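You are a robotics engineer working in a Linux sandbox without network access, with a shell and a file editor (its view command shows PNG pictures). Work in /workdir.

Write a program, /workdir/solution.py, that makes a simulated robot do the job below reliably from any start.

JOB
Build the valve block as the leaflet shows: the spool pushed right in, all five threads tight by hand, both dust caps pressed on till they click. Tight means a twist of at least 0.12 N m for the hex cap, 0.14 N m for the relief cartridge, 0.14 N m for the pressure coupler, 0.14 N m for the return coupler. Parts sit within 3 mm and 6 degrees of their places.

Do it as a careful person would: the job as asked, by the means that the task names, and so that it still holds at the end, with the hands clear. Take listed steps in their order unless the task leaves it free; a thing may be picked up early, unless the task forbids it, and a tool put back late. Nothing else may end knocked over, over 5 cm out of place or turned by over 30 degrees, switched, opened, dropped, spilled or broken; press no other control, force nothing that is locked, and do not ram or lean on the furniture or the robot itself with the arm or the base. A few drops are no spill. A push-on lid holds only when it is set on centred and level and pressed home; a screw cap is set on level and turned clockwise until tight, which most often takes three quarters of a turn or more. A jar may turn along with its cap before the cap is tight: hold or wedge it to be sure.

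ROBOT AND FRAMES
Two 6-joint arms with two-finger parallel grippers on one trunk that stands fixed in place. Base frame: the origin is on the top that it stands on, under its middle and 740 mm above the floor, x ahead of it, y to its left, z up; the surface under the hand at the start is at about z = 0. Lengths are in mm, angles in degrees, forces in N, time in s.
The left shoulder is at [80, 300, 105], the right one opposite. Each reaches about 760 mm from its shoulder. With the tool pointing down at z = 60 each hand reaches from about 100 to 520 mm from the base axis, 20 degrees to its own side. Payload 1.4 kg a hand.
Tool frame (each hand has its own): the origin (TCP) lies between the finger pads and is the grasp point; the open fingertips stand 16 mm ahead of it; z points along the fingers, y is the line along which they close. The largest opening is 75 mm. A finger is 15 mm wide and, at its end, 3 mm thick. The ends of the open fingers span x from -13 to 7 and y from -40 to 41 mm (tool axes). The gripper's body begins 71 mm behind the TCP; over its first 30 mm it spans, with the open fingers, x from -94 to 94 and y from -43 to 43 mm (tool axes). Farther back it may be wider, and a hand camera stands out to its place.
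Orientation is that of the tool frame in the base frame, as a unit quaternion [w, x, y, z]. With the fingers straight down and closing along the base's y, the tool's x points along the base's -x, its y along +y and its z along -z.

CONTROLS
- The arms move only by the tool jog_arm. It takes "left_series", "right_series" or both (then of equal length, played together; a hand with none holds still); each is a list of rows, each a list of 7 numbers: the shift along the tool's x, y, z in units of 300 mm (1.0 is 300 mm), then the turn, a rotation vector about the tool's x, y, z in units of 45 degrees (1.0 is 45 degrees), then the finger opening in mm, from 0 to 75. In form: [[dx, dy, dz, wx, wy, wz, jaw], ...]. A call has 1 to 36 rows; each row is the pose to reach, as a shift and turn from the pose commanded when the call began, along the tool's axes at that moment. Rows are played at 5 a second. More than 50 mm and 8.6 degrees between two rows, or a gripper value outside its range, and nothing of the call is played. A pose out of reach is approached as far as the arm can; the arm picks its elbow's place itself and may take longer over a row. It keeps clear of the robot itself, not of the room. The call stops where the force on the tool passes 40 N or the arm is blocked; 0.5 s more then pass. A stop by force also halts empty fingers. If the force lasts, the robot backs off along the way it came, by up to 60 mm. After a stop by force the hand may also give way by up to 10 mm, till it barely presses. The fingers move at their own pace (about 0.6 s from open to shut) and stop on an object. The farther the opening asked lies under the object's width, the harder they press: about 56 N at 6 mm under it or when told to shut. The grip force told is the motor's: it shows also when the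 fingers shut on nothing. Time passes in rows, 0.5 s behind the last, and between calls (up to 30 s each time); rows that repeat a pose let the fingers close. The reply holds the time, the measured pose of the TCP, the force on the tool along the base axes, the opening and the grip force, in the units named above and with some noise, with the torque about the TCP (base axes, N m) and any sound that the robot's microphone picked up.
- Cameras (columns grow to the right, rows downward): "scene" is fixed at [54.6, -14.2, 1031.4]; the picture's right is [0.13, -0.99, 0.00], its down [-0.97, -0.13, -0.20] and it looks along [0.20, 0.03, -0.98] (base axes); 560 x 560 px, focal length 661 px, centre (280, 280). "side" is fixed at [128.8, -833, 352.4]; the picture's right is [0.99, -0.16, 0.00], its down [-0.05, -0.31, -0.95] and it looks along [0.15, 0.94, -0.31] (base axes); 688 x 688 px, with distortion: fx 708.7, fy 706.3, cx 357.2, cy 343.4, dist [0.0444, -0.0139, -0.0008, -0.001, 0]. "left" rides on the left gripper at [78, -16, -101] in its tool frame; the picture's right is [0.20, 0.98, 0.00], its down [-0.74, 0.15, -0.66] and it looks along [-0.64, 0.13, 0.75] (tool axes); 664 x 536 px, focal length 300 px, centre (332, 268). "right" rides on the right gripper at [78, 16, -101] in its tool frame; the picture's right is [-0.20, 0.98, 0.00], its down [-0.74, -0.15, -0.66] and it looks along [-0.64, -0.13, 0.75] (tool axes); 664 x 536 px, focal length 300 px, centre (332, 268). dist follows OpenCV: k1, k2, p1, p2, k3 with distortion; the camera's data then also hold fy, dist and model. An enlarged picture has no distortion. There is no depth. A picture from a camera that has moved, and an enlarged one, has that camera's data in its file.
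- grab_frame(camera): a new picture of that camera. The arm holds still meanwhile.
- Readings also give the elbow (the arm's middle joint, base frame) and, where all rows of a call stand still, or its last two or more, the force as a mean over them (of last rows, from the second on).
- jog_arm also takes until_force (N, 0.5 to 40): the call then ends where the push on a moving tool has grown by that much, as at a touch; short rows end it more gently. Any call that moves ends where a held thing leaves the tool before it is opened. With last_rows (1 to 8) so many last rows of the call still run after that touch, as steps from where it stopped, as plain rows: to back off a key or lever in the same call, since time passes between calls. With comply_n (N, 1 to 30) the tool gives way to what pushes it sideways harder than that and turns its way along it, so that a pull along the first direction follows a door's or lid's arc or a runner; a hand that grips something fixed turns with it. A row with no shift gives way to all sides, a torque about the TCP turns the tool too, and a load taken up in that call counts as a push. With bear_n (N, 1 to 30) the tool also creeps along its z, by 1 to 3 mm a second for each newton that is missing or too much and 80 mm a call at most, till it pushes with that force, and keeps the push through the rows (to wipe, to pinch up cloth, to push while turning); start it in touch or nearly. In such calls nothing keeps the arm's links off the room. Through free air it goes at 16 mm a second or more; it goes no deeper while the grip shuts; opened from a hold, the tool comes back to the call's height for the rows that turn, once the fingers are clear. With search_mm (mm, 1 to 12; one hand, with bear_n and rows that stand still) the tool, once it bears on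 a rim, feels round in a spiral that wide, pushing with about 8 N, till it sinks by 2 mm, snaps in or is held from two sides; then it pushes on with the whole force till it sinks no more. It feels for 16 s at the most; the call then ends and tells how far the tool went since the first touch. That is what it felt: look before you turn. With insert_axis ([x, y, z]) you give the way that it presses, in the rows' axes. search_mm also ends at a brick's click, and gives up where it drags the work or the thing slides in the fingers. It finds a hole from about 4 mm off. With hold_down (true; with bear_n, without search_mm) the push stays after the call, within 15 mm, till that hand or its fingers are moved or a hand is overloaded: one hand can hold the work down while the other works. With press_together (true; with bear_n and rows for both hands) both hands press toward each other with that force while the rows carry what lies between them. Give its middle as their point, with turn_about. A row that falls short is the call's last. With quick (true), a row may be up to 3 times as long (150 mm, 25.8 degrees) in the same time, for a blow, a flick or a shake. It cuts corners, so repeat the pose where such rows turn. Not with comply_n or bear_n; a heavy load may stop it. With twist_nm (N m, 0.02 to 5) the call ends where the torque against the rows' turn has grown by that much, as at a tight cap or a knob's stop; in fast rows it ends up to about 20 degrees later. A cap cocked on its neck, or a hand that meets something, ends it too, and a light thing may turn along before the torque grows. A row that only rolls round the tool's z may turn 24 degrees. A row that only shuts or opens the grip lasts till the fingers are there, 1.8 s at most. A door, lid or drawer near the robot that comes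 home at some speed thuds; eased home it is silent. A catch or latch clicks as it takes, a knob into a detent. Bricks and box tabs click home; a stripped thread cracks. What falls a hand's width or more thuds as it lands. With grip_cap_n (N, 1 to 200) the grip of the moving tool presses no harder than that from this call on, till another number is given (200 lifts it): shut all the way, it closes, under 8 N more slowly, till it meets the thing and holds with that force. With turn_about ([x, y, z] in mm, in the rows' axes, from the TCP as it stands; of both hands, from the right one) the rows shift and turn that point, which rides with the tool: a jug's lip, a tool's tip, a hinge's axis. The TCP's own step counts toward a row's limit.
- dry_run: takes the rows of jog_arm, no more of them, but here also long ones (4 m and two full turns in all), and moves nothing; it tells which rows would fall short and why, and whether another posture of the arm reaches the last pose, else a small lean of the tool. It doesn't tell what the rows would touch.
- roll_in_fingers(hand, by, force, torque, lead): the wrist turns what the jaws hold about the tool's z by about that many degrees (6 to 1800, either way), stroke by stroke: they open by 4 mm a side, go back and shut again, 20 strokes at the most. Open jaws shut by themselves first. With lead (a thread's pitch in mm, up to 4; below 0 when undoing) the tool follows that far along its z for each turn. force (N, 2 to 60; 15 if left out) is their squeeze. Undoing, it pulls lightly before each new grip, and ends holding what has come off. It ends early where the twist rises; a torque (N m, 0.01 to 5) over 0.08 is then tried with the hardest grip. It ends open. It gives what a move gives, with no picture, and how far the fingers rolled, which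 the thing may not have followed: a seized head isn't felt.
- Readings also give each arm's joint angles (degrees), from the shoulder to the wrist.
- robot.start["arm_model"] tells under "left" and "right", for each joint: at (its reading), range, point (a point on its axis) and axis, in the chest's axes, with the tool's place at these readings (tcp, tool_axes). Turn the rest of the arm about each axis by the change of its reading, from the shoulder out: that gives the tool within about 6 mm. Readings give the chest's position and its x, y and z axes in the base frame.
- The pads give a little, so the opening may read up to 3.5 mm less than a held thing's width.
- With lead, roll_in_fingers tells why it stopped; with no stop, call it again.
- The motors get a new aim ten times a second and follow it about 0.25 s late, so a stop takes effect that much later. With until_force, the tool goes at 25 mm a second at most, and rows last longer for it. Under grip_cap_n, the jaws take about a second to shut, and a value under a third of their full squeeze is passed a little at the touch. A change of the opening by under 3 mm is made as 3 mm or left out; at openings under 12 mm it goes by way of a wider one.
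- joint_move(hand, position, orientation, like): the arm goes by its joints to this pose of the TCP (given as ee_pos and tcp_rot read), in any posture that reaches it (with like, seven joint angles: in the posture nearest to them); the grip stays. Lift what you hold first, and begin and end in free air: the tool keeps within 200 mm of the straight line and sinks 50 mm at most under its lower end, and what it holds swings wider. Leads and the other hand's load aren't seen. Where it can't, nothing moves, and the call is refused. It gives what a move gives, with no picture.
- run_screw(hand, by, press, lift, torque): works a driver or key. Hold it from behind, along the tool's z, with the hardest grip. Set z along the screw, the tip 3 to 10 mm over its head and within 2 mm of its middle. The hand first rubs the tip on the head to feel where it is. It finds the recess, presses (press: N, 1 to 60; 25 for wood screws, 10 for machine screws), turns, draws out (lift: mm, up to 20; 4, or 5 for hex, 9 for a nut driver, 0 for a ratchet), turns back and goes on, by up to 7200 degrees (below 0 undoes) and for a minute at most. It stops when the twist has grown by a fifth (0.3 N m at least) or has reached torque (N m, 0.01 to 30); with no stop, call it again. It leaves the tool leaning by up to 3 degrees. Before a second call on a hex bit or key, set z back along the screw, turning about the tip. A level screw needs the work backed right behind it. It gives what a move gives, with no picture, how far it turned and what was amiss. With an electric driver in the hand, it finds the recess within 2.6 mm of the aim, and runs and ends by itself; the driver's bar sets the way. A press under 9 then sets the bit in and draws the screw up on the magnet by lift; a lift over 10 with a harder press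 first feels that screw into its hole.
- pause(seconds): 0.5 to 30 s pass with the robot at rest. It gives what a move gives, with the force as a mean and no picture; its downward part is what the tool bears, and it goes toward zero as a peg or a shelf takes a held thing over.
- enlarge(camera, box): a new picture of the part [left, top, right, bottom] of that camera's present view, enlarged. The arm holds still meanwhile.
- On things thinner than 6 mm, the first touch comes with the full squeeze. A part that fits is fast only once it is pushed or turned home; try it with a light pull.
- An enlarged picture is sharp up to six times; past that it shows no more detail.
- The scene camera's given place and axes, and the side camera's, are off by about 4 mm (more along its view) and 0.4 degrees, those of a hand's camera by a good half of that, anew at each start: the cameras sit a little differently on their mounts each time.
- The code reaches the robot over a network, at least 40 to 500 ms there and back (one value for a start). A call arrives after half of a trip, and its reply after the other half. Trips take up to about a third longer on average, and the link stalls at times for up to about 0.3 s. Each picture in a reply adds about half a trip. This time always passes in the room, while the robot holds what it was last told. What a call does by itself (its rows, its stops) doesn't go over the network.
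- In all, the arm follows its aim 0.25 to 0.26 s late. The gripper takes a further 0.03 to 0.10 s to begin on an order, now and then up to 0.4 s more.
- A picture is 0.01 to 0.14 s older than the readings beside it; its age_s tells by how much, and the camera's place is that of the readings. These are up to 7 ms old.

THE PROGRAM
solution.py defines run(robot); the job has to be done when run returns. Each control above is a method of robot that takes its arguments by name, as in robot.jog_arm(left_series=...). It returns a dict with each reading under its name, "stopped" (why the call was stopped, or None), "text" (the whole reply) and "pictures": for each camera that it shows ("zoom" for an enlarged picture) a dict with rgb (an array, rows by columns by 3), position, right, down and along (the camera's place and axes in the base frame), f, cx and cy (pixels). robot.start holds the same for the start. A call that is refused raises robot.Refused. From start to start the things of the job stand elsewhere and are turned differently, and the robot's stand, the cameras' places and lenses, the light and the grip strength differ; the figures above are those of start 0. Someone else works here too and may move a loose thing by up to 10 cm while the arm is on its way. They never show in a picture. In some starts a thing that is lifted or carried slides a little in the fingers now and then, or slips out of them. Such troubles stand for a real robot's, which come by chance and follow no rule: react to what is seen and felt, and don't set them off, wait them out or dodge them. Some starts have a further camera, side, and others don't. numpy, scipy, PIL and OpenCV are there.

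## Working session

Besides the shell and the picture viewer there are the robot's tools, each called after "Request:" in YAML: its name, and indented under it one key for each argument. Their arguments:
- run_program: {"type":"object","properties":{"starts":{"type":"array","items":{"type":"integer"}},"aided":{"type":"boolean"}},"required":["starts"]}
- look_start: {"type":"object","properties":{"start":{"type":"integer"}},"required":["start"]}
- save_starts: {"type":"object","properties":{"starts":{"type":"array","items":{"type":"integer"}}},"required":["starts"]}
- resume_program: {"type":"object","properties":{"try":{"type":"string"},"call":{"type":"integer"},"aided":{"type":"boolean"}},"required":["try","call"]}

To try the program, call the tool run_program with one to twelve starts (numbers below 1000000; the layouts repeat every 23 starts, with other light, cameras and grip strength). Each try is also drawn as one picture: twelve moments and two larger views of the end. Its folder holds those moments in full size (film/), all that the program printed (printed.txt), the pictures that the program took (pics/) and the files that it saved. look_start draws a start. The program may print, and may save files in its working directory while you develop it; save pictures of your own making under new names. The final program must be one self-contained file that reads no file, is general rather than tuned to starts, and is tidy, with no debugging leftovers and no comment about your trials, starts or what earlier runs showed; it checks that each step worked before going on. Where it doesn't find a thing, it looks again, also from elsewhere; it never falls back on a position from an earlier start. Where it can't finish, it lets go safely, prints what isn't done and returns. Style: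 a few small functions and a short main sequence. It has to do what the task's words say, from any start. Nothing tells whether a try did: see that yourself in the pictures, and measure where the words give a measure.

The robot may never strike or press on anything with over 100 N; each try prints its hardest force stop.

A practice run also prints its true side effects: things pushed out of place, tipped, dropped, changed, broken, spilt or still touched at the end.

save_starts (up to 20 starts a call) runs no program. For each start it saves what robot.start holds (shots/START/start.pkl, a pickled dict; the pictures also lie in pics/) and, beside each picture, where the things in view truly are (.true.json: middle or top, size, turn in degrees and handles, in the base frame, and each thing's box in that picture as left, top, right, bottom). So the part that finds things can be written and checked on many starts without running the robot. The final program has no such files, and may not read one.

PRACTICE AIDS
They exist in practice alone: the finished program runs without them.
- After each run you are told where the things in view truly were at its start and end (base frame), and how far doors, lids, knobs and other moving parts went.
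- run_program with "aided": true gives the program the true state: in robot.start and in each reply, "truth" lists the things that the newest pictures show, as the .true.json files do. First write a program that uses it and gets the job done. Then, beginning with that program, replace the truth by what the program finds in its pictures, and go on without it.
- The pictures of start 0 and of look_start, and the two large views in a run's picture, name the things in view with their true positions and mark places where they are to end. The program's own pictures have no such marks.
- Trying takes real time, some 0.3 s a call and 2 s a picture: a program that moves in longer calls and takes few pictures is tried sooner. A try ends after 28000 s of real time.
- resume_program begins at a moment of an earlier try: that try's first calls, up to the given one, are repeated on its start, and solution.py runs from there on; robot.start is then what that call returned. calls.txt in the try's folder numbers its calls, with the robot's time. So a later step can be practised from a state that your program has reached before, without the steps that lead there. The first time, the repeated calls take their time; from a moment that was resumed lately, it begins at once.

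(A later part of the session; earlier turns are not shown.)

```bash
cd /workdir && cat src/h_bench.py src/i_plan.py
```

```text
# ---------------------------------------------------------------- the bench: what is where, and ways round it

DOWN = spin(Y, 180)
PARKED = np.array([0.0, -25, 78, 82, 0, 0])
MAST = [solid(pose((0, 0, 35)), (90, 90, 70), 45), solid(pose((0, 0, 60), Y * -18) @ pose(Z * 250), (64, 64, 500), 32)]


class Bench:
    """What is known of the bench, and the arms' ways over it. One arm is out at a time."""

    def __init__(self, robot):
        self.robot = robot
        self.arms = [Arm(robot, "left"), Arm(robot, "right")]
        self.block, self.station, self.parts = None, MAST, []

    def furnish(self, leaflet, width):
        """Notes what stands about the block."""
        self.station = MAST + [solid(self.block @ pose((*middle, size[2] / 2)), size) for middle, size, _ in FIXTURES + STORES]
        self.station.append(solid(leaflet @ LEAN @ pose((0, 50, 150)), (width, 130, 340)))

    def level(self, point):
        """The height at which a part rests there."""
        local = np.abs(carry(inv(self.block), point[None])[0, :2] - [middle for middle, _, _ in FIXTURES])
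        return max([0] + [level for off, (_, size, level) in zip(local, FIXTURES) if (2 * off < size[:2]).all()])

    def obstacles(self, without=()):
        without = [*without, *(arm.part for arm in self.arms)]
        return self.station + [part.solid() for part in self.parts if part not in without]

    def other(self, arm):
        return self.arms[arm is self.arms[0]]

    def clearance(self, arm, q, opening, solids, load=np.zeros((0, 3))):
        """Least gap of the fingers (and their load), and of the rest of the arm, in each of the postures (n, 6)."""
        frames = arm.frames(q)
        fingers = carry(frames[:, 6], np.vstack([finger_outline(opening), load]))
        links, _, radii = arm.balls
        balls, others = arm.ball_middles(frames), self.other(arm).ball_middles(self.other(arm).frames(PARKED))
        hand, trunk = links >= 3, links <= 1
        body = [(np.minimum(distance(balls[:, ~trunk], solids), balls[:, ~trunk, 2]) - radii[~trunk]).min(1),
                (norm(balls[:, hand, None] - balls[:, None, trunk]) - radii[hand, None] - radii[trunk]).min((1, 2)) - 5,
                (norm(fingers[:, ::3, None] - balls[:, None, trunk]) - radii[trunk]).min((1, 2)) - 5,
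                (norm(balls[:, ~trunk, None] - others) - radii[~trunk, None] - radii).min((1, 2)) - 25]
        return np.minimum(distance(fingers, solids), fingers[..., 2]).min(1), np.min(body, 0)

    def gaps(self, arm, q):
        """How far the arm keeps from everything in the postures (..., 6); negative where it can't take them."""
        gaps, able = np.full(q.shape[:-1], -99.0), arm.leeway(q) > 0
        if able.any():
            gaps[able] = np.min(self.clearance(arm, q[able], arm.width, self.obstacles(), arm.load()), 0)
        return gaps

    def route(self, arm, goal):
        """Corners of a way through free air to a posture, direct or by a detour."""
        ends, share = np.array([np.clip(arm.joints, *(arm.limits + [[0.1], [-0.1]])), goal]), np.linspace(0, 1, 21)[1:-1, None]
        margins = np.minimum(self.gaps(arm, ends) - 1 + 60 * share, 18).T
        if (self.gaps(arm, ends[0] + share * (goal - ends[0])) > np.minimum(margins[0], margins[1, ::-1])).all():
            return ends
        for spread in (12, 25, 50, 50):
            vias = ends[0] + RANDOM.uniform(0, 1, (400, 1)) * (goal - ends[0]) + RANDOM.normal(0, spread, (400, 6))
            vias = vias[self.gaps(arm, vias) > 25]
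            lengths = norm((vias[:, None] - ends) * [3, 3, 3, 1.5, 1.5, 1]).sum(1)
            for via in vias[np.argsort(lengths)[:80]]:
                if (self.gaps(arm, ends[:, None] + share * (via - ends[:, None])) > margins).all():
                    return np.array([ends[0], via, goal])
        raise Setback(f"the {arm.name} arm finds no free way")

    def travel(self, arm, goal, opening=None):
        """Takes the arm through free air to a posture."""
        if goal is not PARKED:
            self.park(self.other(arm))
        if arm.leeway(goal) < 0:
            raise Setback(f"the {arm.name} arm doesn't reach there")
        path, arm.fix = [], np.eye(4)
        for a, b in itertools.pairwise(self.route(arm, goal)):
            tools = arm.read_pose(np.linspace(a, b, 21))
            steps = twist(inv(tools[:-1]) @ tools[1:])
            rows = int(20 * max(norm(steps[:, :3]).max() / 36, norm(steps[:, 3:]).max() / 7)) + 1
            path += list(np.linspace(a, b, rows + 1)[1:])
        arm.follow(path, opening)

    def park(self, arm):
        """Folds an arm up out of the other's way."""
        if np.abs(arm.q - PARKED).max() > 5:
            self.travel(arm, PARKED)

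    def in_sight(self, eyes, points):
        """Which lines of sight pass the station and the arms' feet."""
        rays = points[..., None, :] + np.geomspace(12, 300, 16)[:, None] * unit(eyes - points)[..., None, :]
        return distance(rays, self.station + [solid(arm.foot, (100, 100, 320), 50) for arm in self.arms]).min(-1) > 2

    def viewpoints(self, arm, point, near, far, count=2000):
        """Free postures whose camera sees a point from that far, past the fingers; and the camera's places."""
        azimuth, tilt, roll = RANDOM.uniform((0, 0, 0), (360, 60, 360), (count, 3)).T
        tools = spin(Z, azimuth) @ spin(Y, tilt) @ spin(Z, roll) @ DOWN
        sights = (tools @ arm.seat())[:, :3, :3] @ unit(np.array([0, -0.42, 1]))
        eyes = point - sights * RANDOM.uniform(near, far, (count, 1))
        tools[:, :3, 3] = eyes - tools[:, :3, :3] @ arm.seat()[:3, 3]
        q = arm.solve(tools)
        keep = (arm.leeway(q) > 4) & (sights[:, 2] < -0.45)
        keep[keep] = self.gaps(arm, q[keep]) > (20 if arm.sightings else 45)
        return q[keep], eyes[keep]

    def view(self, point, near, far, way=-Z):
        """Takes a hand to where it sees a point, as nearly along a way as it can. Returns its arm."""
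        options = []
        for arm in self.arms:
            q, eyes = self.viewpoints(arm, point, near, far)
            cost = 0.3 * np.abs(q - arm.q).max(1) + 0.1 * norm(point - arm.foot[:3, 3]) - 0.15 * norm(point - eyes)
            cost -= 300 * (unit(point - eyes) @ way + self.in_sight(eyes, point))
            options += zip(cost, itertools.repeat(arm), q)
        for _, arm, q in sorted(options, key=lambda option: option[0])[:4]:
            with contextlib.suppress(Setback):
                self.travel(arm, q)
                return arm
            log("!! view failed", arm.name, q) #dbg
        raise Setback("no hand can look there")

    def calibrate(self, arm, views=8):
        """Improves the arm's model by looking at the block from postures that differ as much as they can."""
        tried, top = [arm.q], self.block[:3, 3] + BLOCK * Z
        for _ in range(views + 5):
            q, _ = self.viewpoints(arm, top, 170, 330)
            if len(arm.sightings) >= views or not len(q):
                break
            novelty = norm((q[:, None] - np.array(tried)) * [1.5, 1.5, 1.5, 1.3, 1.3, 0.7]).min(1)
            tried.append(q[np.argmax(np.minimum(novelty, 90) - 0.3 * np.abs(q - arm.q).max(1))])
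            with contextlib.suppress(Setback):
                self.travel(arm, tried[-1])
                picture, seen = arm.look(top, 190), self.block
                if len(arm.sightings) < 4:
                    seen = fit_block(picture, spot_block(picture, seen, 140, range(-8, 9, 4))[1], (8, 4))[0]
                seen, info, met = fit_block(picture, seen, (2, 2))
                log("  calibrate", arm.name, round(met, 2), twist(inv(self.block @ pose(BLOCK * Z)) @ seen @ pose(BLOCK * Z))) #dbg
                if met > 0.6:
                    arm.learn(self.block, seen, info)

    def register(self, arm, point):
        """Corrects what is left of the arm's error near a point on the block, as it stands now."""
        picture = arm.look(point, 170)
        if arm.part:
            arm.part.place = arm.tool() @ arm.hold
        picture.screens += [part.screen() for part in self.parts if norm(part.middle() - point) < 120]
        seen, _, met = fit_block(picture, self.block, (2, 0.7))
        if met > 0.3:
            arm.fix = pose(point - carry(seen @ inv(self.block), point[None])[0]) @ arm.fix
        snap_block(picture, seen, met); log("  register", round(met, 2), point - carry(seen @ inv(self.block), point[None])[0]) #dbg


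# ---------------------------------------------------------------- finding things

LIKELY, SURE = 0.4, 0.68  # trust in a recognised part
NEAR, FAR = 520, 1200  # how far a search goes


def find_block(bench):
    """Looks for the block with the fixed cameras, then with the hands."""
    fixed = [(name, None) for name in ("scene", "side") if name in bench.robot.start["pictures"]]
    hands = [(arm.name, np.array([arm.side * yaw, -5, 85, 85, 0, 0])) for yaw in (45, 10, 70) for arm in bench.arms]
    for name, posture in fixed + hands:
        if posture is not None:
            bench.travel(bench.arms[name == "right"], posture)
        picture = Picture(bench.robot.grab_frame(camera=name)["pictures"][name])
        score, block = spot_block(picture, pose(300 * X), 500, range(0, 360, 6))
        if score > 0.35:
            picture = Picture(bench.robot.enlarge(camera=name, box=picture.box(block[:3, 3] + BLOCK * Z, 220))["pictures"]["zoom"])
            block = fit_block(picture, spot_block(picture, block, 120, range(-6, 7, 2))[1], (10, 3))[0]
            block, _, met = fit_block(picture, block, (5, 2))
            snap_block(picture, block, met); log("block", name, round(score, 2), round(met, 2), twist(block)) #dbg
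            if met > 0.6:
                return align(block, pose(carry(block, BLOCK * Z[None])[0] * (X + Y)))
    raise Setback("the valve block is nowhere to be seen")


def find_station(bench):
    """Finds the block, calibrates the arms on it, and finds the leaflet, which gets a wide berth till then."""
    for arm in bench.arms:
        bench.park(arm)
    bench.block = find_block(bench)
    bench.furnish(bench.block @ pose(140 * Y), 720)
    for arm in bench.arms:
        bench.calibrate(arm)
    pictures = []
    for x in (-1, 1):
        point, way = carry(bench.block, np.array([[60 * x, 110, 70], [x, 3, -2.5]]))
        pictures.append(bench.view(point, 200, 420, unit(way - bench.block[:3, 3])).look())
    bench.furnish(spot_leaflet(pictures, bench.block), 460)
    snap_leaflet(pictures, bench) #dbg


def inspect(bench, arm, middle, width):
    """Takes a close picture of a point, and notes the part there unless a better known one takes up that room."""
    picture = arm.look(middle, width)
    eye = picture.camera[:3, 3]
    for _ in range(2):
        middle = eye + (middle - eye) * (bench.level(middle) + 10 - eye[2]) / (middle - eye)[2]
    part = recognise(picture, middle - 10 * Z)
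    snap(picture, part.shape, part.place, "%s %.2f" % (part.shape.name, part.trust())) #dbg
    rivals = [other for other in bench.parts if other.overlaps(part)]
    port = min(norm(carry(inv(bench.block), part.middle()[None])[0, :2] - (x, y)) for x, y, _ in PORTS.values()) < 9
    if part.trust() > LIKELY and bench.in_sight(eye, part.middle()) and not (port or any(other.score > part.score for other in rivals)):
        part.tries = max([other.tries for other in rivals if other.shape is part.shape], default=0)
        bench.parts = [other for other in bench.parts if other not in rivals] + [part]
        return part


def survey(bench, wanted, around, reach):
    """Searches the bench outward from a point, till loose parts of the wanted shapes are known."""
    spots = np.array(list(itertools.product(np.arange(-660, 620, 45), np.arange(-420, 300, 45), [0]))) + RANDOM.uniform(0, 45) * (X + Y)
    spots = carry(bench.block, spots[norm((spots - carry(inv(bench.block), around[None])) * (1, 1.6, 0)) < reach])
    spots = np.array([spot + bench.level(spot) * Z for spot in spots if min(norm(spot - arm.foot[:3, 3]) for arm in bench.arms) < 780])
    spots = spots[bench.in_sight(spots + 100 * Z, spots + 10 * Z)]
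    while len(spots):
        far = norm((spots - around) @ bench.block[:3, :3] * (1, 1.6, 0))
        known = [part.shape for part in bench.parts if not part.fitted and part.trust() > SURE]
        if not collections.Counter(wanted) - collections.Counter(known):
            return
        first, done = spots[far.argmin()], far == far.min()
        for point in spots[norm(spots - first) < 130].mean(0), first:
            with contextlib.suppress(Setback):
                done |= scan(bench, point + 10 * Z, spots)
                break
        log("survey", first, done.sum(), len(spots), len(known)) #dbg
        spots = spots[~done]


def scan(bench, point, spots):
    """Looks for parts about a point. Tells which of the spots it has seen."""
    arm = bench.view(point, 150, 380)
    picture = arm.look(point, 320)
    snap(picture, None, None, "tile") #dbg
    eye, middles = picture.camera[:3, 3], spots + 10 * Z
    seen = bench.in_sight(eye, middles) & (unit(eye - middles)[:, 2] > 0.55)
    for near in middles + 32 * spin(Z, np.arange(0, 360, 45))[:, None, :3, 0]:
        seen &= picture.shows(picture.project(near)) & ~picture.hides(near)
        near = 0.7 * near + 0.3 * middles
        seen &= bench.in_sight(eye, near) | (distance(near, bench.station) < 3)
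    guesses = [guess for spot in spots[seen] for guess in guess_parts(picture, spot, 26, 1.5)[:1]]
    tried = []
    for guess in sorted(guesses, key=lambda part: -part.score):
        settled = tried + [part for part in bench.parts if part.trust() > SURE and part.score > guess.score - 0.1]
        if guess.score > 0.12 + 0.0015 * guess.shape.length and not any(other.covers(guess) for other in settled):
            log("   guess", guess.shape.name, round(guess.score, 2), guess.middle()) #dbg
            tried.append(inspect(bench, arm, guess.middle(), max(90, guess.shape.length + 25)) or guess)
    return seen


# ---------------------------------------------------------------- choosing grasps

PITCHES = np.array([0, *(side * p for p in (15, 30, 40, 45, 50, 55, 60, 70, 80, 90, 120, 135) for side in (1, -1))])
LIFT = pose(35 * Z)
PLAY = 12  # the fingers come at a part this much wider than it is


def grasps(shape):
    """The tool's pose on a part for each pitch: 0 is along its axis; above 0 the camera is toward its top."""
    turned = spin(Y, PITCHES) @ DOWN
    corners = carry(turned, np.array([[6.5, 0, TIP], [-6, 0, TIP]]))
    reach = np.where(np.abs(PITCHES) < 20, 6.2, min(shape.widest - 2.5, 7))
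    beyond = np.where(PITCHES < 0, corners[..., 0].max(1) - reach, corners[..., 0].min(1) + reach)
    height = np.where(np.abs(PITCHES) > 90, shape.length - 3 - corners[..., 2].max(1), shape.waist - corners[..., 2].min(1))
    return pose(np.c_[-beyond, 0 * beyond, height]) @ turned


def strain(bench, arm, tools, opening, without, away=LIFT):
    """How awkward these poses of the tool, and the way out of them, are; infinite where they can't be had."""
    flat = tools.reshape(-1, 4, 4)
    q = arm.solve(np.array([flat, away @ flat]))
    leeway = arm.leeway(q).min(0)
    cost, able = np.full(len(flat), np.inf), (leeway > 3) & (flat[:, 2, 2] < 0.1) & (np.abs(flat[:, 2, 1]) < 0.7)
    if able.any():
        gaps = bench.clearance(arm, q[:, able].reshape(-1, 6), opening, bench.obstacles(without))
        fingers, body = np.reshape(gaps, (2, 2, -1)).min(1)
        tight = 6 * np.maximum(5 - fingers, 0) + 1.5 * np.maximum(20 - body, 0) + np.maximum(15 - leeway[able], 0)
        awkward = tight + 60 * np.abs(flat[able, 2, 1]) + 0.03 * np.abs(q[0, able, 5])
        cost[able] = np.where((fingers > 0.8) & (body > 5), awkward, np.inf)
    return cost.reshape(tools.shape[:-2])


def cheapest(tools, costs):
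    return tools[np.arange(len(tools)), costs.argmin(1)], costs.min(1)


def pick_costs(bench, arm, part, place):
    """For each pitch, the best tool pose to take a part at that place, and its cost."""
    level = np.degrees(np.arctan2(place[2, 1], place[2, 0]))
    rolls = np.arange(0, 360, 60) if part.shape.flats else level + np.arange(0, 360, 15)
    tools = place @ spin(Z, rolls) @ grasps(part.shape)[:, None]
    blind = ~bench.in_sight((LIFT @ tools @ arm.seat())[..., :3, 3], part.shape.middle(place))
    whim = RANDOM.uniform(0, 30 * max(part.tries - 1, 0), len(PITCHES))[:, None]
    return cheapest(tools, strain(bench, arm, tools, part.shape.girth + PLAY, [part]) + 25 * blind + whim)


def put_costs(bench, arm, part, goal, away):
    """For each pitch, the best tool pose to set a part at a goal, turned as it may be, and its cost."""
    tools = goal @ spin(Z, np.arange(0, 360, 10)) @ grasps(part.shape)[:, None]
    host = [other for other in bench.parts if other.fitted and other.overlaps(Part(part.shape, goal))]
    tools, costs = cheapest(tools, strain(bench, arm, tools, part.shape.girth + 8, [part, *host], away))
    return tools, np.where(np.abs(PITCHES) > 90, np.inf, costs + 0.4 * np.abs(PITCHES) + 15 * (PITCHES < -20))


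Move = collections.namedtuple("Move", "cost arm take put")


def best_move(bench, takes, puts):
    """Of the picks and the puts of both arms, the pair with the same pitch that costs least."""
    moves = [Move(a + b, arm, take, put) for arm, picks, sets in zip(bench.arms, takes, puts) for take, a, put, b in zip(*picks, *sets)]
    return min(moves, key=lambda move: move.cost)


def free_places(bench, part, tilts, count):
    """Poses in which a part could be laid down on the bare bench, out of the spool's way."""
    spots = carry(bench.block, RANDOM.uniform((-400, -260, 0), (400, 200, 0), (30 * count, 3)))
    solids = bench.obstacles([part]) + [solid(bench.block @ BORE, (60, 60, 260))] + [solid(arm.foot, (130, 240, 100)) for arm in bench.arms]
    spots = spots[(distance(spots + 5 * Z, solids) > part.shape.length / 2 + 25) & (spots[:, 0] > 80)]
    return [pose(spot + 0.5 * Z) @ part.shape.resting(RANDOM.choice(tilts), RANDOM.uniform(0, 360)) for spot in spots[:count]]


def plan_move(bench, part, goal, away):
    """How to take a part to a goal, or else to a place from which that goes better. Tells which of the two it is."""
    takes = [pick_costs(bench, arm, part, part.place) for arm in bench.arms]
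    puts = [put_costs(bench, arm, part, goal, away) for arm in bench.arms]
    best, direct = best_move(bench, takes, puts), True
    log("  direct", best.arm.name, best.cost) #dbg
    for count in (60, 150):
        if best.cost > (65 if direct else 1e3):
            for place in free_places(bench, part, [tilt for tilt in part.shape.rests if tilt in (0, 61, 64, 90)], count):
                stops = [pick_costs(bench, arm, part, place) for arm in bench.arms]
                move = best_move(bench, takes, stops)
                move = move._replace(cost=0.5 * move.cost + min(best_move(bench, stops, puts).cost, 500) + 20)
                if move.cost < best.cost:
                    best, direct = move, False
    if best.cost == np.inf:
        raise Setback(f"neither hand can take the {part.shape.name} to its place")
    return best, direct


def plan_strokes(bench, part, seat):
    """The arm, its grasp on a part that is to be screwed down to a seat, and how far it can turn it in a stroke."""
    options = []
    for arm in bench.arms:
        for pitch, grasp in zip(PITCHES[:7], grasps(part.shape)):
            tools = spin(Z, -10.0 * np.arange(54)) @ grasp
            costs = strain(bench, arm, seat @ tools, 2 * part.shape.widest + 8, [part], pose(18 * Z))
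            costs[1:][np.abs(np.diff(arm.solve(seat @ tools), axis=0)).max(1) > 25] = np.inf
            pace = 6 if part.shape.flats else 2
            for first, n in itertools.product(range(0, 36, pace), range(pace, 19, pace)):
                cost = costs[first:first + n + 1].max() + 2 * abs(pitch) + 500 / n
                options.append((cost, arm, tools[first], 10 * n))
    cost, arm, grasp, span = min(options, key=lambda option: option[0])
    if cost == np.inf:
        raise Setback(f"neither hand can turn the {part.shape.name}")
    log("  strokes", arm.name, round(cost), np.degrees(np.arccos(-grasp[2, 2])).round(), span) #dbg
    return arm, grasp, span
```

```bash
cd /workdir && cat src/j_job.py src/z_dev.py; cat tmp/x15.py; cat tmp/x15a.txt; cat dev.py
```

```text
# ---------------------------------------------------------------- the job

DROP, SCREW, PUSH, CLICK = range(4)
PITCH = 1.5  # of the threads
TWIST = 0.25  # N m: well over what any of the threads needs


class Step:
    """A part goes into a mouth (z outward): by entry while it is held, and by seat in the end."""

    def __init__(self, shape, port, kind, entry, seat, height=0):
        self.shape, self.kind, self.entry, self.seat = shape, kind, entry, seat
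        self.name = f"{shape.name} at {port}"
        self.local = pose((*PORTS[port][:2], BLOCK[2] + height)) if port in PORTS else BORE
        self.force = {DROP: 5, SCREW: 4, PUSH: 12, CLICK: 28}[kind]


STEPS = [Step(POPPET, "CV1", DROP, 5, 42), Step(POPPET, "CV2", DROP, 5, 42),
         Step(SPRING, "CV1", DROP, 4, 23.5), Step(SPRING, "CV2", DROP, 4, 23.5),
         Step(HEX_CAP, "CV1", SCREW, 1.5, 7.5), Step(HEX_CAP, "CV2", SCREW, 1.5, 7.5),
         Step(CARTRIDGE, "RV", SCREW, 14, 20), Step(SPOOL, "the side bore", PUSH, 70, 70),
         Step(PRESSURE, "P", SCREW, 3.3, 9.5), Step(RETURN, "T", SCREW, 3.3, 9.5),
         Step(RED_CAP, "P", CLICK, 15, 15, 34), Step(BLUE_CAP, "T", CLICK, 10, 10, 44)]


def offset(mouth, place):
    """How deep a part is in a mouth, how far off its axis, and by how many degrees it is askew."""
    local = inv(mouth) @ place
    return -local[2, 3], norm(local[:2, 3]), np.degrees(np.arccos(min(local[2, 2], 1)))


def look_at(bench, arm, shape, place):
    """A close picture of a part, of which the block may hide some."""
    picture = arm.look(shape.middle(place), 1.2 * shape.length + 25)
    corners = np.array(list(itertools.product((-0.5, 0.5), (-0.5, 0.5), (0, 0.98)))) * BLOCK
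    picture.screens.append(ConvexHull(carry(bench.block, corners)).equations)
    return picture


def choose(bench, shape):
    """A loose part of this shape, looked at afresh; it is searched for where it is gone."""
    around, searches = bench.block[:3, 3], [FAR, NEAR, NEAR]
    for _ in range(9):
        known = max((part for part in bench.parts if part.shape is shape and not part.fitted), key=Part.trust, default=None)
        if searches and (known is None or known.trust() < LIKELY and len(searches) == 3):
            survey(bench, [shape], around, searches.pop())
            around = bench.block[:3, 3]
        elif known:
            around = known.middle() if known.trust() > SURE else around
            known.score = 0
            with contextlib.suppress(Setback):
                part = inspect(bench, bench.view(known.middle(), 150, 220), known.middle(), max(75, shape.length + 25))
                if part and part.shape is shape:
                    part.tries += 1
                    return part
            bench.parts = [part for part in bench.parts if part is not known]
    raise Setback(f"no {shape.name} is to be found")


def check_hold(bench, arm):
    """Looks how the held part sits in the fingers."""
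    shape, guess = arm.part.shape, arm.tool() @ arm.hold
    picture = look_at(bench, arm, shape, guess)
    place, met = fit_part(picture, shape, guess, (2.5, 1, 2.5, 1.5, 5, 1.5), arm.tool(), wide=True)
    if met < 0.55:
        slid = fit_part(picture, shape, guess, (5, 1, 5, 2, 14, 2), arm.tool(), wide=True)
        log("  slid?", round(met, 2), round(slid[1], 2)) #dbg
        place, met = slid if slid[1] > met + 0.05 else (place, met)
    snap(picture, shape, place, "hand %.2f" % met); log("  in hand", round(met, 2), (shape.middle(place) - shape.middle(guess)) @ arm.tool()[:3, :3], round(offset(guess, place)[2], 1), arm.width) #dbg
    if met < 0.25 or not arm.holds():
        raise Setback(f"the {shape.name} isn't in the fingers as it should be")
    arm.hold = inv(arm.tool()) @ align(guess, place)


def take(bench, arm, part, tool):
    """Comes down on a part, looking at it once more on the way, and grips it; lower after each vain try."""
    shape = part.shape
    bench.travel(arm, arm.solve(LIFT @ tool), shape.girth + PLAY)
    picture = look_at(bench, arm, shape, part.place)
    place, met = fit_part(picture, shape, part.place, (2.5, 2.5, 2.2, 1.5, 1.5, 3), wide=True)
    snap(picture, shape, place, "pre %.2f" % met); log("  pre", round(met, 2), shape.middle(place) - part.middle()) #dbg
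    if met > 0.3:
        tool, part.place = align(part.place, place) @ inv(part.place) @ tool, align(part.place, place)
    elif bench.in_sight(picture.camera[:3, 3], part.middle()):
        raise Setback(f"the {shape.name} isn't where it was")
    tool = pose(-np.clip(1.5 * (part.tries - 1), 0, 4) * Z) @ tool
    arm.glide(tool, 8)
    arm.settle(tool, 1, weights=(1, 1, 0.7))
    arm.hold = inv(arm.tool()) @ part.place
    arm.grip(0, 30)
    arm.part = part
    log("  grip", arm.width, shape.girth) #dbg
    if not arm.holds():
        raise Setback(f"the fingers missed the {shape.name}")
    part.tries = 0


def release(arm):
    """Lets go of a part where it is and lifts the hand off it."""
    part = arm.part
    part.place = arm.tool() @ arm.hold
    arm.let_go(part.shape.girth + 8)
    arm.rise()


def lay_down(bench, arm, tool):
    """Sets the held part on the bench, with the tool about in that pose."""
    bench.travel(arm, arm.solve(LIFT @ tool))
    with contextlib.suppress(Setback):
        check_hold(bench, arm)
    tool = pose((0.3 - carry(tool @ arm.hold, arm.part.shape.hull)[:, 2].min()) * Z) @ tool
    arm.glide(pose(4 * Z) @ tool, 8)
    arm.glide(tool, 1.5)
    release(arm)


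def lower(arm, mouth, deepest):
    """Takes the held part to just above a mouth, and creeps down the axis till it touches or is that deep."""
    out, depth = mouth[:3, 2], offset(mouth, arm.tool() @ arm.hold)[0]
    if depth > -4:
        arm.glide(pose((depth + 5) * out) @ arm.tool(), 4)
    level = align(arm.tool() @ arm.hold, mouth) @ inv(arm.hold)
    arm.glide(pose(4.5 * out) @ level, 4)
    for depth in np.arange(-4, deepest + 1.5, 3):
        arm.settle(pose(-depth * out) @ level, 0.7, arm.hold[:3, 3], 1 - 0.6 * np.abs(out))
        log("   lower", depth, twist(inv(mouth) @ align(mouth, arm.tool() @ arm.hold))[:5]) #dbg
        if offset(mouth, arm.tool() @ arm.hold)[0] < depth - 2:
            break


def gauge(arm, mouth):
    """Where a mouth seems to be to the held part, from a touch on its rim: the camera tells ranges less well than directions."""
    sight = unit((inv(mouth) @ arm.tool() @ arm.hold - inv(mouth) @ arm.tool() @ arm.seat())[:3, 3])
    lower(arm, mouth @ pose(RANDOM.choice((-6.5, 6.5)) * unit(np.cross(Z, sight))), 8)
    arm.follow([arm.joints])
    depth = np.clip(offset(mouth, arm.tool() @ arm.hold)[0], -5, 5)
    log("   gauge", depth, sight) #dbg
    return mouth @ pose(-depth * np.r_[sight[:2] * sight[2] / (sight[2] ** 2 + 0.1), 1])


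def feed(arm, step, mouth):
    """Feeds the held part into a mouth; where it stalls, the hand pushes harder and feels round in circles."""
    out, level = mouth[:3, 2], align(arm.tool() @ arm.hold, mouth) @ inv(arm.hold)
    depth = offset(mouth, arm.tool() @ arm.hold)[0]
    force, stride, sway, arm.clicked = 0, 2, 0, False
    while force <= (step.force if depth > 6 else 3) and not arm.clicked and depth < step.entry + (6 if step.kind != DROP else 0):
        share = np.linspace(0, 1, 17 if sway else 7)[1:, None]
        circles = sway * np.sin(np.pi * share) ** 0.5 * carry(spin(Z, 720 * share[:, 0]), X[None])[:, 0] @ mouth[:3, :3].T
        sink = depth + stride * np.minimum(share * (4 if sway else 1), 1)
        arm.follow(arm.solve(pose(circles - sink * out) @ level), push=-force * out)
        gain = offset(mouth, arm.tool() @ arm.hold)[0] - depth
        log("   feed F", force, "stride", round(stride, 1), "sway", sway, twist(inv(mouth) @ align(mouth, arm.tool() @ arm.hold))[:5], arm.reply[arm.name + "_force"]) #dbg
        depth += gain
        stride = max(min(1.5 * gain, 10, step.entry + 1 - depth), 1.5)
        if gain < 1 or depth > step.entry:
            force += 1 if depth < 6 else 2 if force < 8 else 4
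            sway = 0 if depth > step.entry - 1 else min(sway + 2, 5) if depth < 6 else 1.5
        else:
            sway = 0
    arm.follow([arm.joints])


def set_in(bench, arm, step, mouth):
    """Feeds the held part in, and lets go once it is seen to be in."""
    seeming, tolerance = mouth, 2.2 + 0.06 * step.entry
    for attempt in range(7):
        bench.register(arm, mouth[:3, 3])
        check_hold(bench, arm)
        depth, off, _ = offset(seeming, arm.tool() @ arm.hold)
        log("  set_in", round(depth, 1), round(off, 1)) #dbg
        if attempt and (arm.clicked or off < tolerance and depth > min(step.entry - 1.7, 4 + step.entry / attempt)):
            return release(arm)
        if depth < 6 or off > tolerance:
            seeming = gauge(arm, mouth) if attempt % 2 else seeming
            lower(arm, seeming @ pose(RANDOM.normal(0, 0.8 * (attempt > 1), 3) * (X + Y)), min(step.entry, 5))
        feed(arm, step, seeming)
    raise Setback(f"the {step.name} doesn't go in")


def bring(bench, step, mouth, part):
    """Takes a loose part and sets it in, or else lays it down where it is better to be had. Tells whether it clicked."""
    goal, hover = mouth @ pose(-step.entry * Z), pose((step.entry + 8) * mouth[:3, 2])
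    (cost, arm, tool, put), direct = plan_move(bench, part, goal, pose(15 * Z) @ hover)
    log("  move", arm.name, round(cost), direct, "pitch", np.degrees(np.arccos(np.clip(-tool[:3, 2] @ part.place[:3, 2], -1, 1))).round()) #dbg
    take(bench, arm, part, tool)
    arm.rise()
    check_hold(bench, arm)
    if not direct:
        return lay_down(bench, arm, put)
    bench.travel(arm, arm.solve(pose(15 * Z) @ hover @ put))
    arm.glide(hover @ put, 6)
    set_in(bench, arm, step, mouth)
    return arm.clicked


def push_on(bench, step, mouth, part):
    """Takes hold of a part that stands in its mouth, and feeds it further. Tells whether it clicked."""
    options = [pick_costs(bench, arm, part, part.place) for arm in bench.arms]
    move = best_move(bench, options, [(tools, 0.4 * np.abs(PITCHES)) for tools, _ in options])
    if move.cost == np.inf:
        raise Setback(f"neither hand can take hold of the {step.name}")
    take(bench, move.arm, part, move.take)
    set_in(bench, move.arm, step, mouth)
    return move.arm.clicked


def screw(bench, step, mouth, part):
    """Turns a part down stroke by stroke. Tells whether it has taken the full twist."""
    frame, depth = align(part.place, mouth), min(offset(mouth, part.place)[0], step.seat)
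    arm, grasp, span = plan_strokes(bench, part, frame @ pose(-step.seat * Z))
    opening = 2 * step.shape.widest + 8

    def tools(angles, press=0.0):
        return frame @ pose(-(depth + press) * Z) @ spin(Z, -np.array(angles, float)) @ grasp

    def angle():
        return span / 2 - twist(inv(frame) @ arm.tool() @ inv(spin(Z, -span / 2) @ grasp))[5]

    def turn(to, pace=7.4, press=0.0, **options):
        angles = np.linspace(angle(), to, int(abs(to - angle()) / pace) + 2)[1:]
        return arm.follow(arm.solve(tools(angles, press)), **options)

    def stalls():
        before = angle()
        stop = turn(before + 15, 1, twist_nm=TWIST) #dbg
        log("   tighten", round(before, 1), round(angle(), 1), stop, arm.width, arm.reply[arm.name + "_ft_torque"]) #dbg
        return stop and angle() < before + 7 #dbg
        return turn(before + 15, 1, twist_nm=TWIST) and angle() < before + 7

    bench.travel(arm, arm.solve(tools(0, -12)), opening)
    bench.register(arm, mouth[:3, 3])
    arm.glide(tools(0), 6)
    arm.settle(tools(0), 1, weights=(1, 1, 0.5))
    tight = False
    for _ in range(int((step.seat - depth) / PITCH * 360 / span) + 6):
        arm.grip(0, 20)
        width = arm.width #dbg
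        if not step.shape.girth - 4 < arm.width < opening - 4:
            break
        stopped = turn(span, press=1.7, twist_nm=0.06)
        depth = min(depth + PITCH * angle() / 360, step.seat)
        log("   stroke", round(angle()), round(depth, 1), width, arm.width, stopped, (inv(tools(angle())) @ arm.tool())[:3, 3]) #dbg
        if stopped:
            if angle() > max(span - 50, 50):
                arm.let_go(opening)
                turn(angle() - 60 if step.shape.flats else 0)
            arm.grip(0, 200)
            tight = all([stalls() for _ in range(4)][2:])
        if tight:
            break
        arm.let_go(opening)
        turn(0)
    arm.let_go(opening)
    arm.rise()
    return tight


def lies_inside(bench, step, mouth):
    """Whether a dropped part shows down in its port: a spring by its brass, a poppet by the dark gap round it."""
    arm = bench.view(mouth[:3, 3], 150, 220)
    bench.register(arm, mouth[:3, 3])
    picture = arm.look(mouth[:3, 3], 45)
    rays = np.linspace(4, 10, 25)[:, None, None] * spin(Z, np.arange(0, 360, 10))[:, :3, 0] + (step.shape.length - step.seat) * Z
    rgb = sample(blur(picture.rgb, 1), picture.project(carry(mouth, rays)))
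    grey = rgb.mean(-1) + 1
    marks = tints(rgb, 128)[..., BRASS] > 0.6 if step.shape is SPRING else grey[3:-3] < 0.7 * np.minimum(grey[:-6], grey[6:])
    snap(picture, None, None, "down %.2f" % marks.any(0).mean()); log("  inside", marks.any(0).mean(), truth_at(bench, arm, step.shape)) #dbg
    return marks.any(0).mean() > 0.2


def stands_in(bench, step, mouth, way):
    """The part as it stands out of its mouth, seen along a way; or None."""
    shape, deepest = step.shape, step.entry if step.kind == DROP else step.seat
    arm = bench.view(shape.middle(mouth @ pose(-step.entry / 2 * Z)), 150, 220, bench.block[:3, :3] @ way)
    bench.register(arm, mouth[:3, 3])
    picture = look_at(bench, arm, shape, mouth @ pose(-step.entry * Z))
    fits = [fit_part(picture, shape, mouth @ pose(-depth * Z), (1, 1, 3, 3, 3, 10), mouth, wide=True)
            for depth in np.linspace(deepest, 0, 2 + int(deepest / 12))]
    place, met = max(fits, key=lambda fit: fit[1])
    depth, off, _ = offset(mouth, place)
    snap(picture, shape, place, "port %.2f" % met); log("  look_in", [round(float(f[1]), 2) for f in fits], np.array(offset(mouth, place)), truth_at(bench, arm, shape)) #dbg
    if step.kind == CLICK:
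        top = sample(picture.rgb, picture.project(carry(place, shape.length * Z[None, None])))
        met += 0.1 if tints(top, 128)[0, 0, int(shape.finish[-1])] > 0.4 else -1
    if met > (0.5 if step.kind == DROP else 0.42) and off < 4 and depth < deepest + 3:
        return Part(shape, place)


def look_in(bench, step, mouth):
    """The part as it stands or lies in its mouth, or None where two looks don't show it."""
    for way in ((-0.3, 0.2, -0.93), (-0.5, -0.3, -0.8)) if step.local is BORE else ((0, 0.6, -0.8), (0.55, 0.25, -0.8)):
        with contextlib.suppress(Setback):
            if part := stands_in(bench, step, mouth, way):
                return part
            if step.kind == DROP and lies_inside(bench, step, mouth):
                return Part(step.shape, mouth @ pose(-step.seat * Z))


def recover(bench, step):
    """Frees the hands after a setback. A part that is still held is laid on the bench, unless it is well in its mouth."""
    mouth = bench.block @ step.local
    for arm in bench.arms:
        with contextlib.suppress(Setback):
            depth, off, _ = offset(mouth, arm.tool() @ arm.hold) if arm.holds() else (np.inf, 0, 0)
            if off > 4 or depth < step.entry / 2 + 1:
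                if off < 20 and depth > -8:
                    arm.glide(pose((depth + 10) * mouth[:3, 2]) @ arm.tool(), 4)
                arm.rise()
                tools = np.array(free_places(bench, arm.part, arm.part.shape.rests, 300)) @ spin(Z, np.arange(0, 360, 30))[:, None] @ inv(arm.hold)
                costs = strain(bench, arm, tools, arm.part.shape.girth + 8, [])
                lay_down(bench, arm, tools.reshape(-1, 4, 4)[costs.argmin()])
        with contextlib.suppress(Setback):
            if arm.part:
                release(arm)
            elif np.abs(arm.q - PARKED).max() > 5:
                arm.let_go(max(arm.width, 35))
                arm.rise()


def build(bench, step):
    """Does one step, going by what it sees in the mouth after each go."""
    mouth, part, pushes = bench.block @ step.local, None, 0
    for _ in range(12):
        work = bring if part is None else screw if step.kind == SCREW else push_on
        part, felt = part or choose(bench, step.shape), False
        try:
            felt = work(bench, step, mouth, part)
            pushes += work is push_on
        except Setback as trouble:
            print(f"{step.name}: {trouble}")
            log("!! setback", trouble) #dbg
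            recover(bench, step)
        part = look_in(bench, step, mouth) if norm(part.middle() - mouth[:3, 3]) < 80 else None
        if part:
            bench.parts = [other for other in bench.parts if other.fitted or not other.overlaps(part)] + [part]
            short = step.seat - offset(mouth, part.place)[0]
            if {SCREW: felt and work is screw and short < 3, CLICK: (felt or pushes > 1) and short < 3}.get(step.kind, short < 1.5):
                part.fitted = True
                return
    raise Setback(f"the {step.name} could not be fitted")


def run(robot):
    bench, todo = Bench(robot), list(STEPS)
    dev_start(bench) #dbg
    try:
        find_station(bench)
        survey(bench, [step.shape for step in todo], bench.block[:3, 3], NEAR)
        dev_inventory(bench) #dbg
        while todo:
            log("==", todo[0].name) #dbg
            build(bench, todo[0])
            todo.pop(0)
    except (Setback, robot.Refused) as trouble:
        print(f"Giving up: {trouble}. Not done: {', '.join(step.name for step in todo)}.")
        log("!! giving up", trouble) #dbg
    for arm in bench.arms:
        with contextlib.suppress(Setback):
            bench.park(arm)
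    log("end") #dbg


# ---- development only
import time, pickle, copy, resource
np.set_printoptions(precision=1,suppress=True,linewidth=220)
T0=time.time();N=[0];DEV={}
def log(*a):
    if time.time()-T0>6000 and 'over' not in DEV: DEV['over']=1;raise RuntimeError('time cap')
    with open('log.txt','a') as f: print('%.0f/%.0f'%(time.time()-T0,time.process_time()),*a,file=f)
def draw(p,shape=None,place=None,text='',points=None):
    im=(255*(p.rgb/255)**.75).astype(np.uint8)[:,:,::-1].copy()
    if shape is not None: points=carry(place,outline(p,shape,place)[0])
    if points is not None:
        for u in p.project(points).clip(-999,2000): cv2.circle(im,tuple((u*16).round().astype(int)),20,(255,0,255),-1,cv2.LINE_AA,4)
    cv2.putText(im,text,(5,im.shape[0]-10),0,.9,(0,255,255),2)
    return im
def snap(p,shape,place,text,points=None):
    N[0]+=1;cv2.imwrite('d%03d.jpg'%N[0],draw(p,shape,place,'%d %s'%(N[0],text),points));log('     #%d'%N[0],text)
    q=copy.copy(p);q.rgb=cv2.imencode('.jpg',p.rgb.astype(np.uint8),[1,97])[1];pickle.dump((q.__dict__,shape.name if shape else None,place,text,DEV['b'].block),open('d%03d.pkl'%N[0],'wb'))
def snap_block(p,seen,met):
    pts=carry(seen,block_edges((inv(seen)@p.camera)[:3,3])[0]);snap(p,None,seen,'block %.2f'%met,pts[~p.hides(pts)])
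def snap_leaflet(pictures,bench):
    f=inv(bench.station[-1][0])@pose((0,-50,-150));t=np.linspace(0,1,40)[:,None]
    pts=carry(f,np.vstack([(t*X-X/2)*LEAFLET,(t*X-X/2+Z)*LEAFLET,(t*Z-X/2)*LEAFLET,(t*Z+X/2)*LEAFLET]))
    for p in pictures: snap(p,None,f,'leaflet',pts)
def shape_of(t):
    n=t['name']
    if n=='dust cap': return RED_CAP if t['size'][2]<20 else BLUE_CAP
    return {'poppet':POPPET,'poppet spring':SPRING,'hex cap':HEX_CAP,'relief cartridge':CARTRIDGE,'pressure coupler':PRESSURE,'return coupler':RETURN,'control spool':SPOOL}.get(n)
def dev_start(bench):
    DEV['b']=bench;tr=[t for t in bench.robot.start.get('truth',[]) if t['name']=='valve block']
    if tr: DEV['block']=pose(np.array(tr[0]['centre'])*(X+Y),Z*tr[0]['yaw']);log('true block',twist(DEV['block']))
def truth_at(bench,arm,shape):
    if 'block' not in DEV: return ''
    r=bench.robot.grab_frame(camera=arm.name)
    return [(carry(inv(DEV['block']),np.array([t['centre']]))[0].round().astype(int).tolist(),t['tilt']) for t in r['truth'] if shape_of(t) is shape]
def dev_inventory(bench):
    tr=bench.robot.start.get('truth',[])
    for p in bench.parts:
        m=carry(inv(bench.block),p.middle()[None])[0];e=[m-carry(inv(DEV['block']),np.array([t['centre']]))[0] for t in tr if shape_of(t) is p.shape] if 'block' in DEV else []
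        log('  part',p.shape.name,round(p.score,2),round(p.trust(),2),m,round(offset(np.eye(4),p.place)[2]),min(e,key=norm) if e else '')
    log('memory',resource.getrusage(resource.RUSAGE_SELF).ru_maxrss//1024)
from ld import *
import dev,core,time
core.log=lambda *a:None
for s in map(int,sys.argv[1:]):
    t0=time.time();r=dev.Fake(s);b=Bench(r);tr=r.start['truth'];tb=[t for t in tr if t['name']=='valve block'][0];b.block=pose(np.array(tb['centre'])*(X+Y),Z*tb['yaw'])
    t=dev.truth(r.start,'leaflet')[0];b.furnish(pose(np.array(t['centre'])*(X+Y),Z*t['yaw'])@pose(-96.5*Y),460);dev.add_parts(b,tr);out=[]
    for st in STEPS:
        ps=[p for p in b.parts if p.shape is st.shape and not p.fitted]
        if not ps: out.append('?');continue
        p=ps[0];mouth=b.block@st.local;goal,hover=mouth@pose(-st.entry*Z),pose((st.entry+8)*mouth[:3,2])
        if st.shape is SPOOL: p.place=max(dev.truth_poses(p.truth),key=lambda P:P[:3,2]@b.block[:3,0])
        try:
            m,d=plan_move(b,p,goal,pose(15*Z)@hover);o='%d%s'%(m.cost,'' if d else 's')
            p.place=mouth@pose(-st.seat*Z);p.fitted=True
            if st.kind==SCREW: o+='/%d'%plan_strokes(b,p,p.place)[2]
        except Setback as e: o='FAIL';p.place=mouth@pose(-st.seat*Z);p.fitted=True
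        out.append(o)
    print(s,' '.join(out),round(time.time()-t0),flush=True)
15 36 45 45 45 27/60 27/60 35/60 FAIL FAIL 62s/80 26 31 31
16 21 18 18 18 3/180 0/180 44s/180 19 71s/180 23/180 6 6 12
17 30 ? 20 21 3/180 4/180 42s/180 26 22/180 42s/160 9 6 10
18 FAIL 35 43 19 14/180 8/180 41s/180 48 67s/180 FAIL 10 31 42
19 62 19 33 21 0/180 2/180 42s/180 40 88s/180 76s/180 FAIL 7 34
20 18 91s 55 18 2/180 1/180 45s/180 21 54s/180 23/180 42 58s 24
21 18 23 18 57 3/180 4/180 FAIL 59 FAIL 35/180 9 ? 29
22 18 20 18 18 1/180 2/180 20/180 21 FAIL 51s/180 42 18 18
0 19 24 20 92s 22/180 4/180 28/180 26 52/180 23/160 9 7 8
import sys,pickle,time
from core import *
np.set_printoptions(precision=2,suppress=True,linewidth=220)
T0=time.time()
def log(*a):
    with open('log.txt','a') as f: print('%6.1f'%(time.time()-T0),*a,file=f)
def truth(r,name): return [t for t in r['truth'] if t['name']==name]
def setup(robot):
    b=Bench(robot);t=truth(robot.start,'valve block')[0]
    b.block=pose(np.array(t['centre'])*(X+Y),Z*t['yaw'])
    t=truth(robot.start,'leaflet')[0];b.leaflet=pose(np.array(t['centre'])*(X+Y),Z*t['yaw'])@pose(-96.5*Y)
    return b
def shape_of(t):
    n=t['name']
    if n=='dust cap': return RED_CAP if t['size'][2]<20 else BLUE_CAP
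    return {'poppet':POPPET,'poppet spring':SPRING,'hex cap':HEX_CAP,'relief cartridge':CARTRIDGE,'pressure coupler':PRESSURE,'return coupler':RETURN,'control spool':SPOOL}.get(n)
def truth_poses(t):
    s=shape_of(t)
    return [pose(t['centre'])@spin(Z,t['yaw'])@spin(X,k*t['tilt'])@pose(-s.length/2*Z) for k in ((1,-1) if t['tilt']>3 else (1,))]
def draw(p,shape=None,place=None,text='',path=None):
    im=(255*(p.rgb/255)**.75).astype(np.uint8)[:,:,::-1].copy()
    if shape is not None:
        for u in outline(p,shape,place)[1]: cv2.circle(im,tuple((u*16).round().astype(int)),20,(255,0,255),-1,cv2.LINE_AA,4)
    cv2.putText(im,text,(5,im.shape[0]-10),0,.8,(0,255,255),2)
    if path: cv2.imwrite(path,im)
    return im
def sheet(ims,path,cols=4,w=480):
    ims=[cv2.resize(i,(w,int(w*536/664)),interpolation=cv2.INTER_AREA) for i in ims];ims+=[ims[0]*0]*(-len(ims)%cols)
    cv2.imwrite(path,np.vstack([np.hstack(ims[i:i+cols]) for i in range(0,len(ims),cols)]))
class Fake:
    class Refused(Exception): pass
    def __init__(s,n):
        s.start=pickle.load(open(f'/workdir/shots/{n}/start.pkl','rb'))
        import json,glob
        tr={}
        for f in sorted(glob.glob(f'/workdir/shots/{n}/pics/*.true.json')):
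            for t in [v for v in json.load(open(f)).values() if isinstance(v,list)][0]: tr[(t['name'],tuple(t['centre']))]=t
        s.start['truth']=list(tr.values())
    def joint_move(s,**k): return s.start
def add_parts(b,things):
    for t in things:
        if shape_of(t): p=Part(shape_of(t),truth_poses(t)[0]);p.truth=t;b.parts.append(p)
def port(b,n): return b.block@pose((*PORTS[n][:2],60))
def load_survey(run):
    import glob
    things,block,leaflet=pickle.load(open(f'/workdir/runs/{run}/things.pkl','rb'));pics=[]
    for f in sorted(glob.glob(f'/workdir/runs/{run}/s???.pkl')):
        p,tag,extra=pickle.load(open(f,'rb'));p.rgb=cv2.imdecode(p.rgb,1).astype(np.float32);pics.append((p,tag,extra))
    return things,block,leaflet,pics
```

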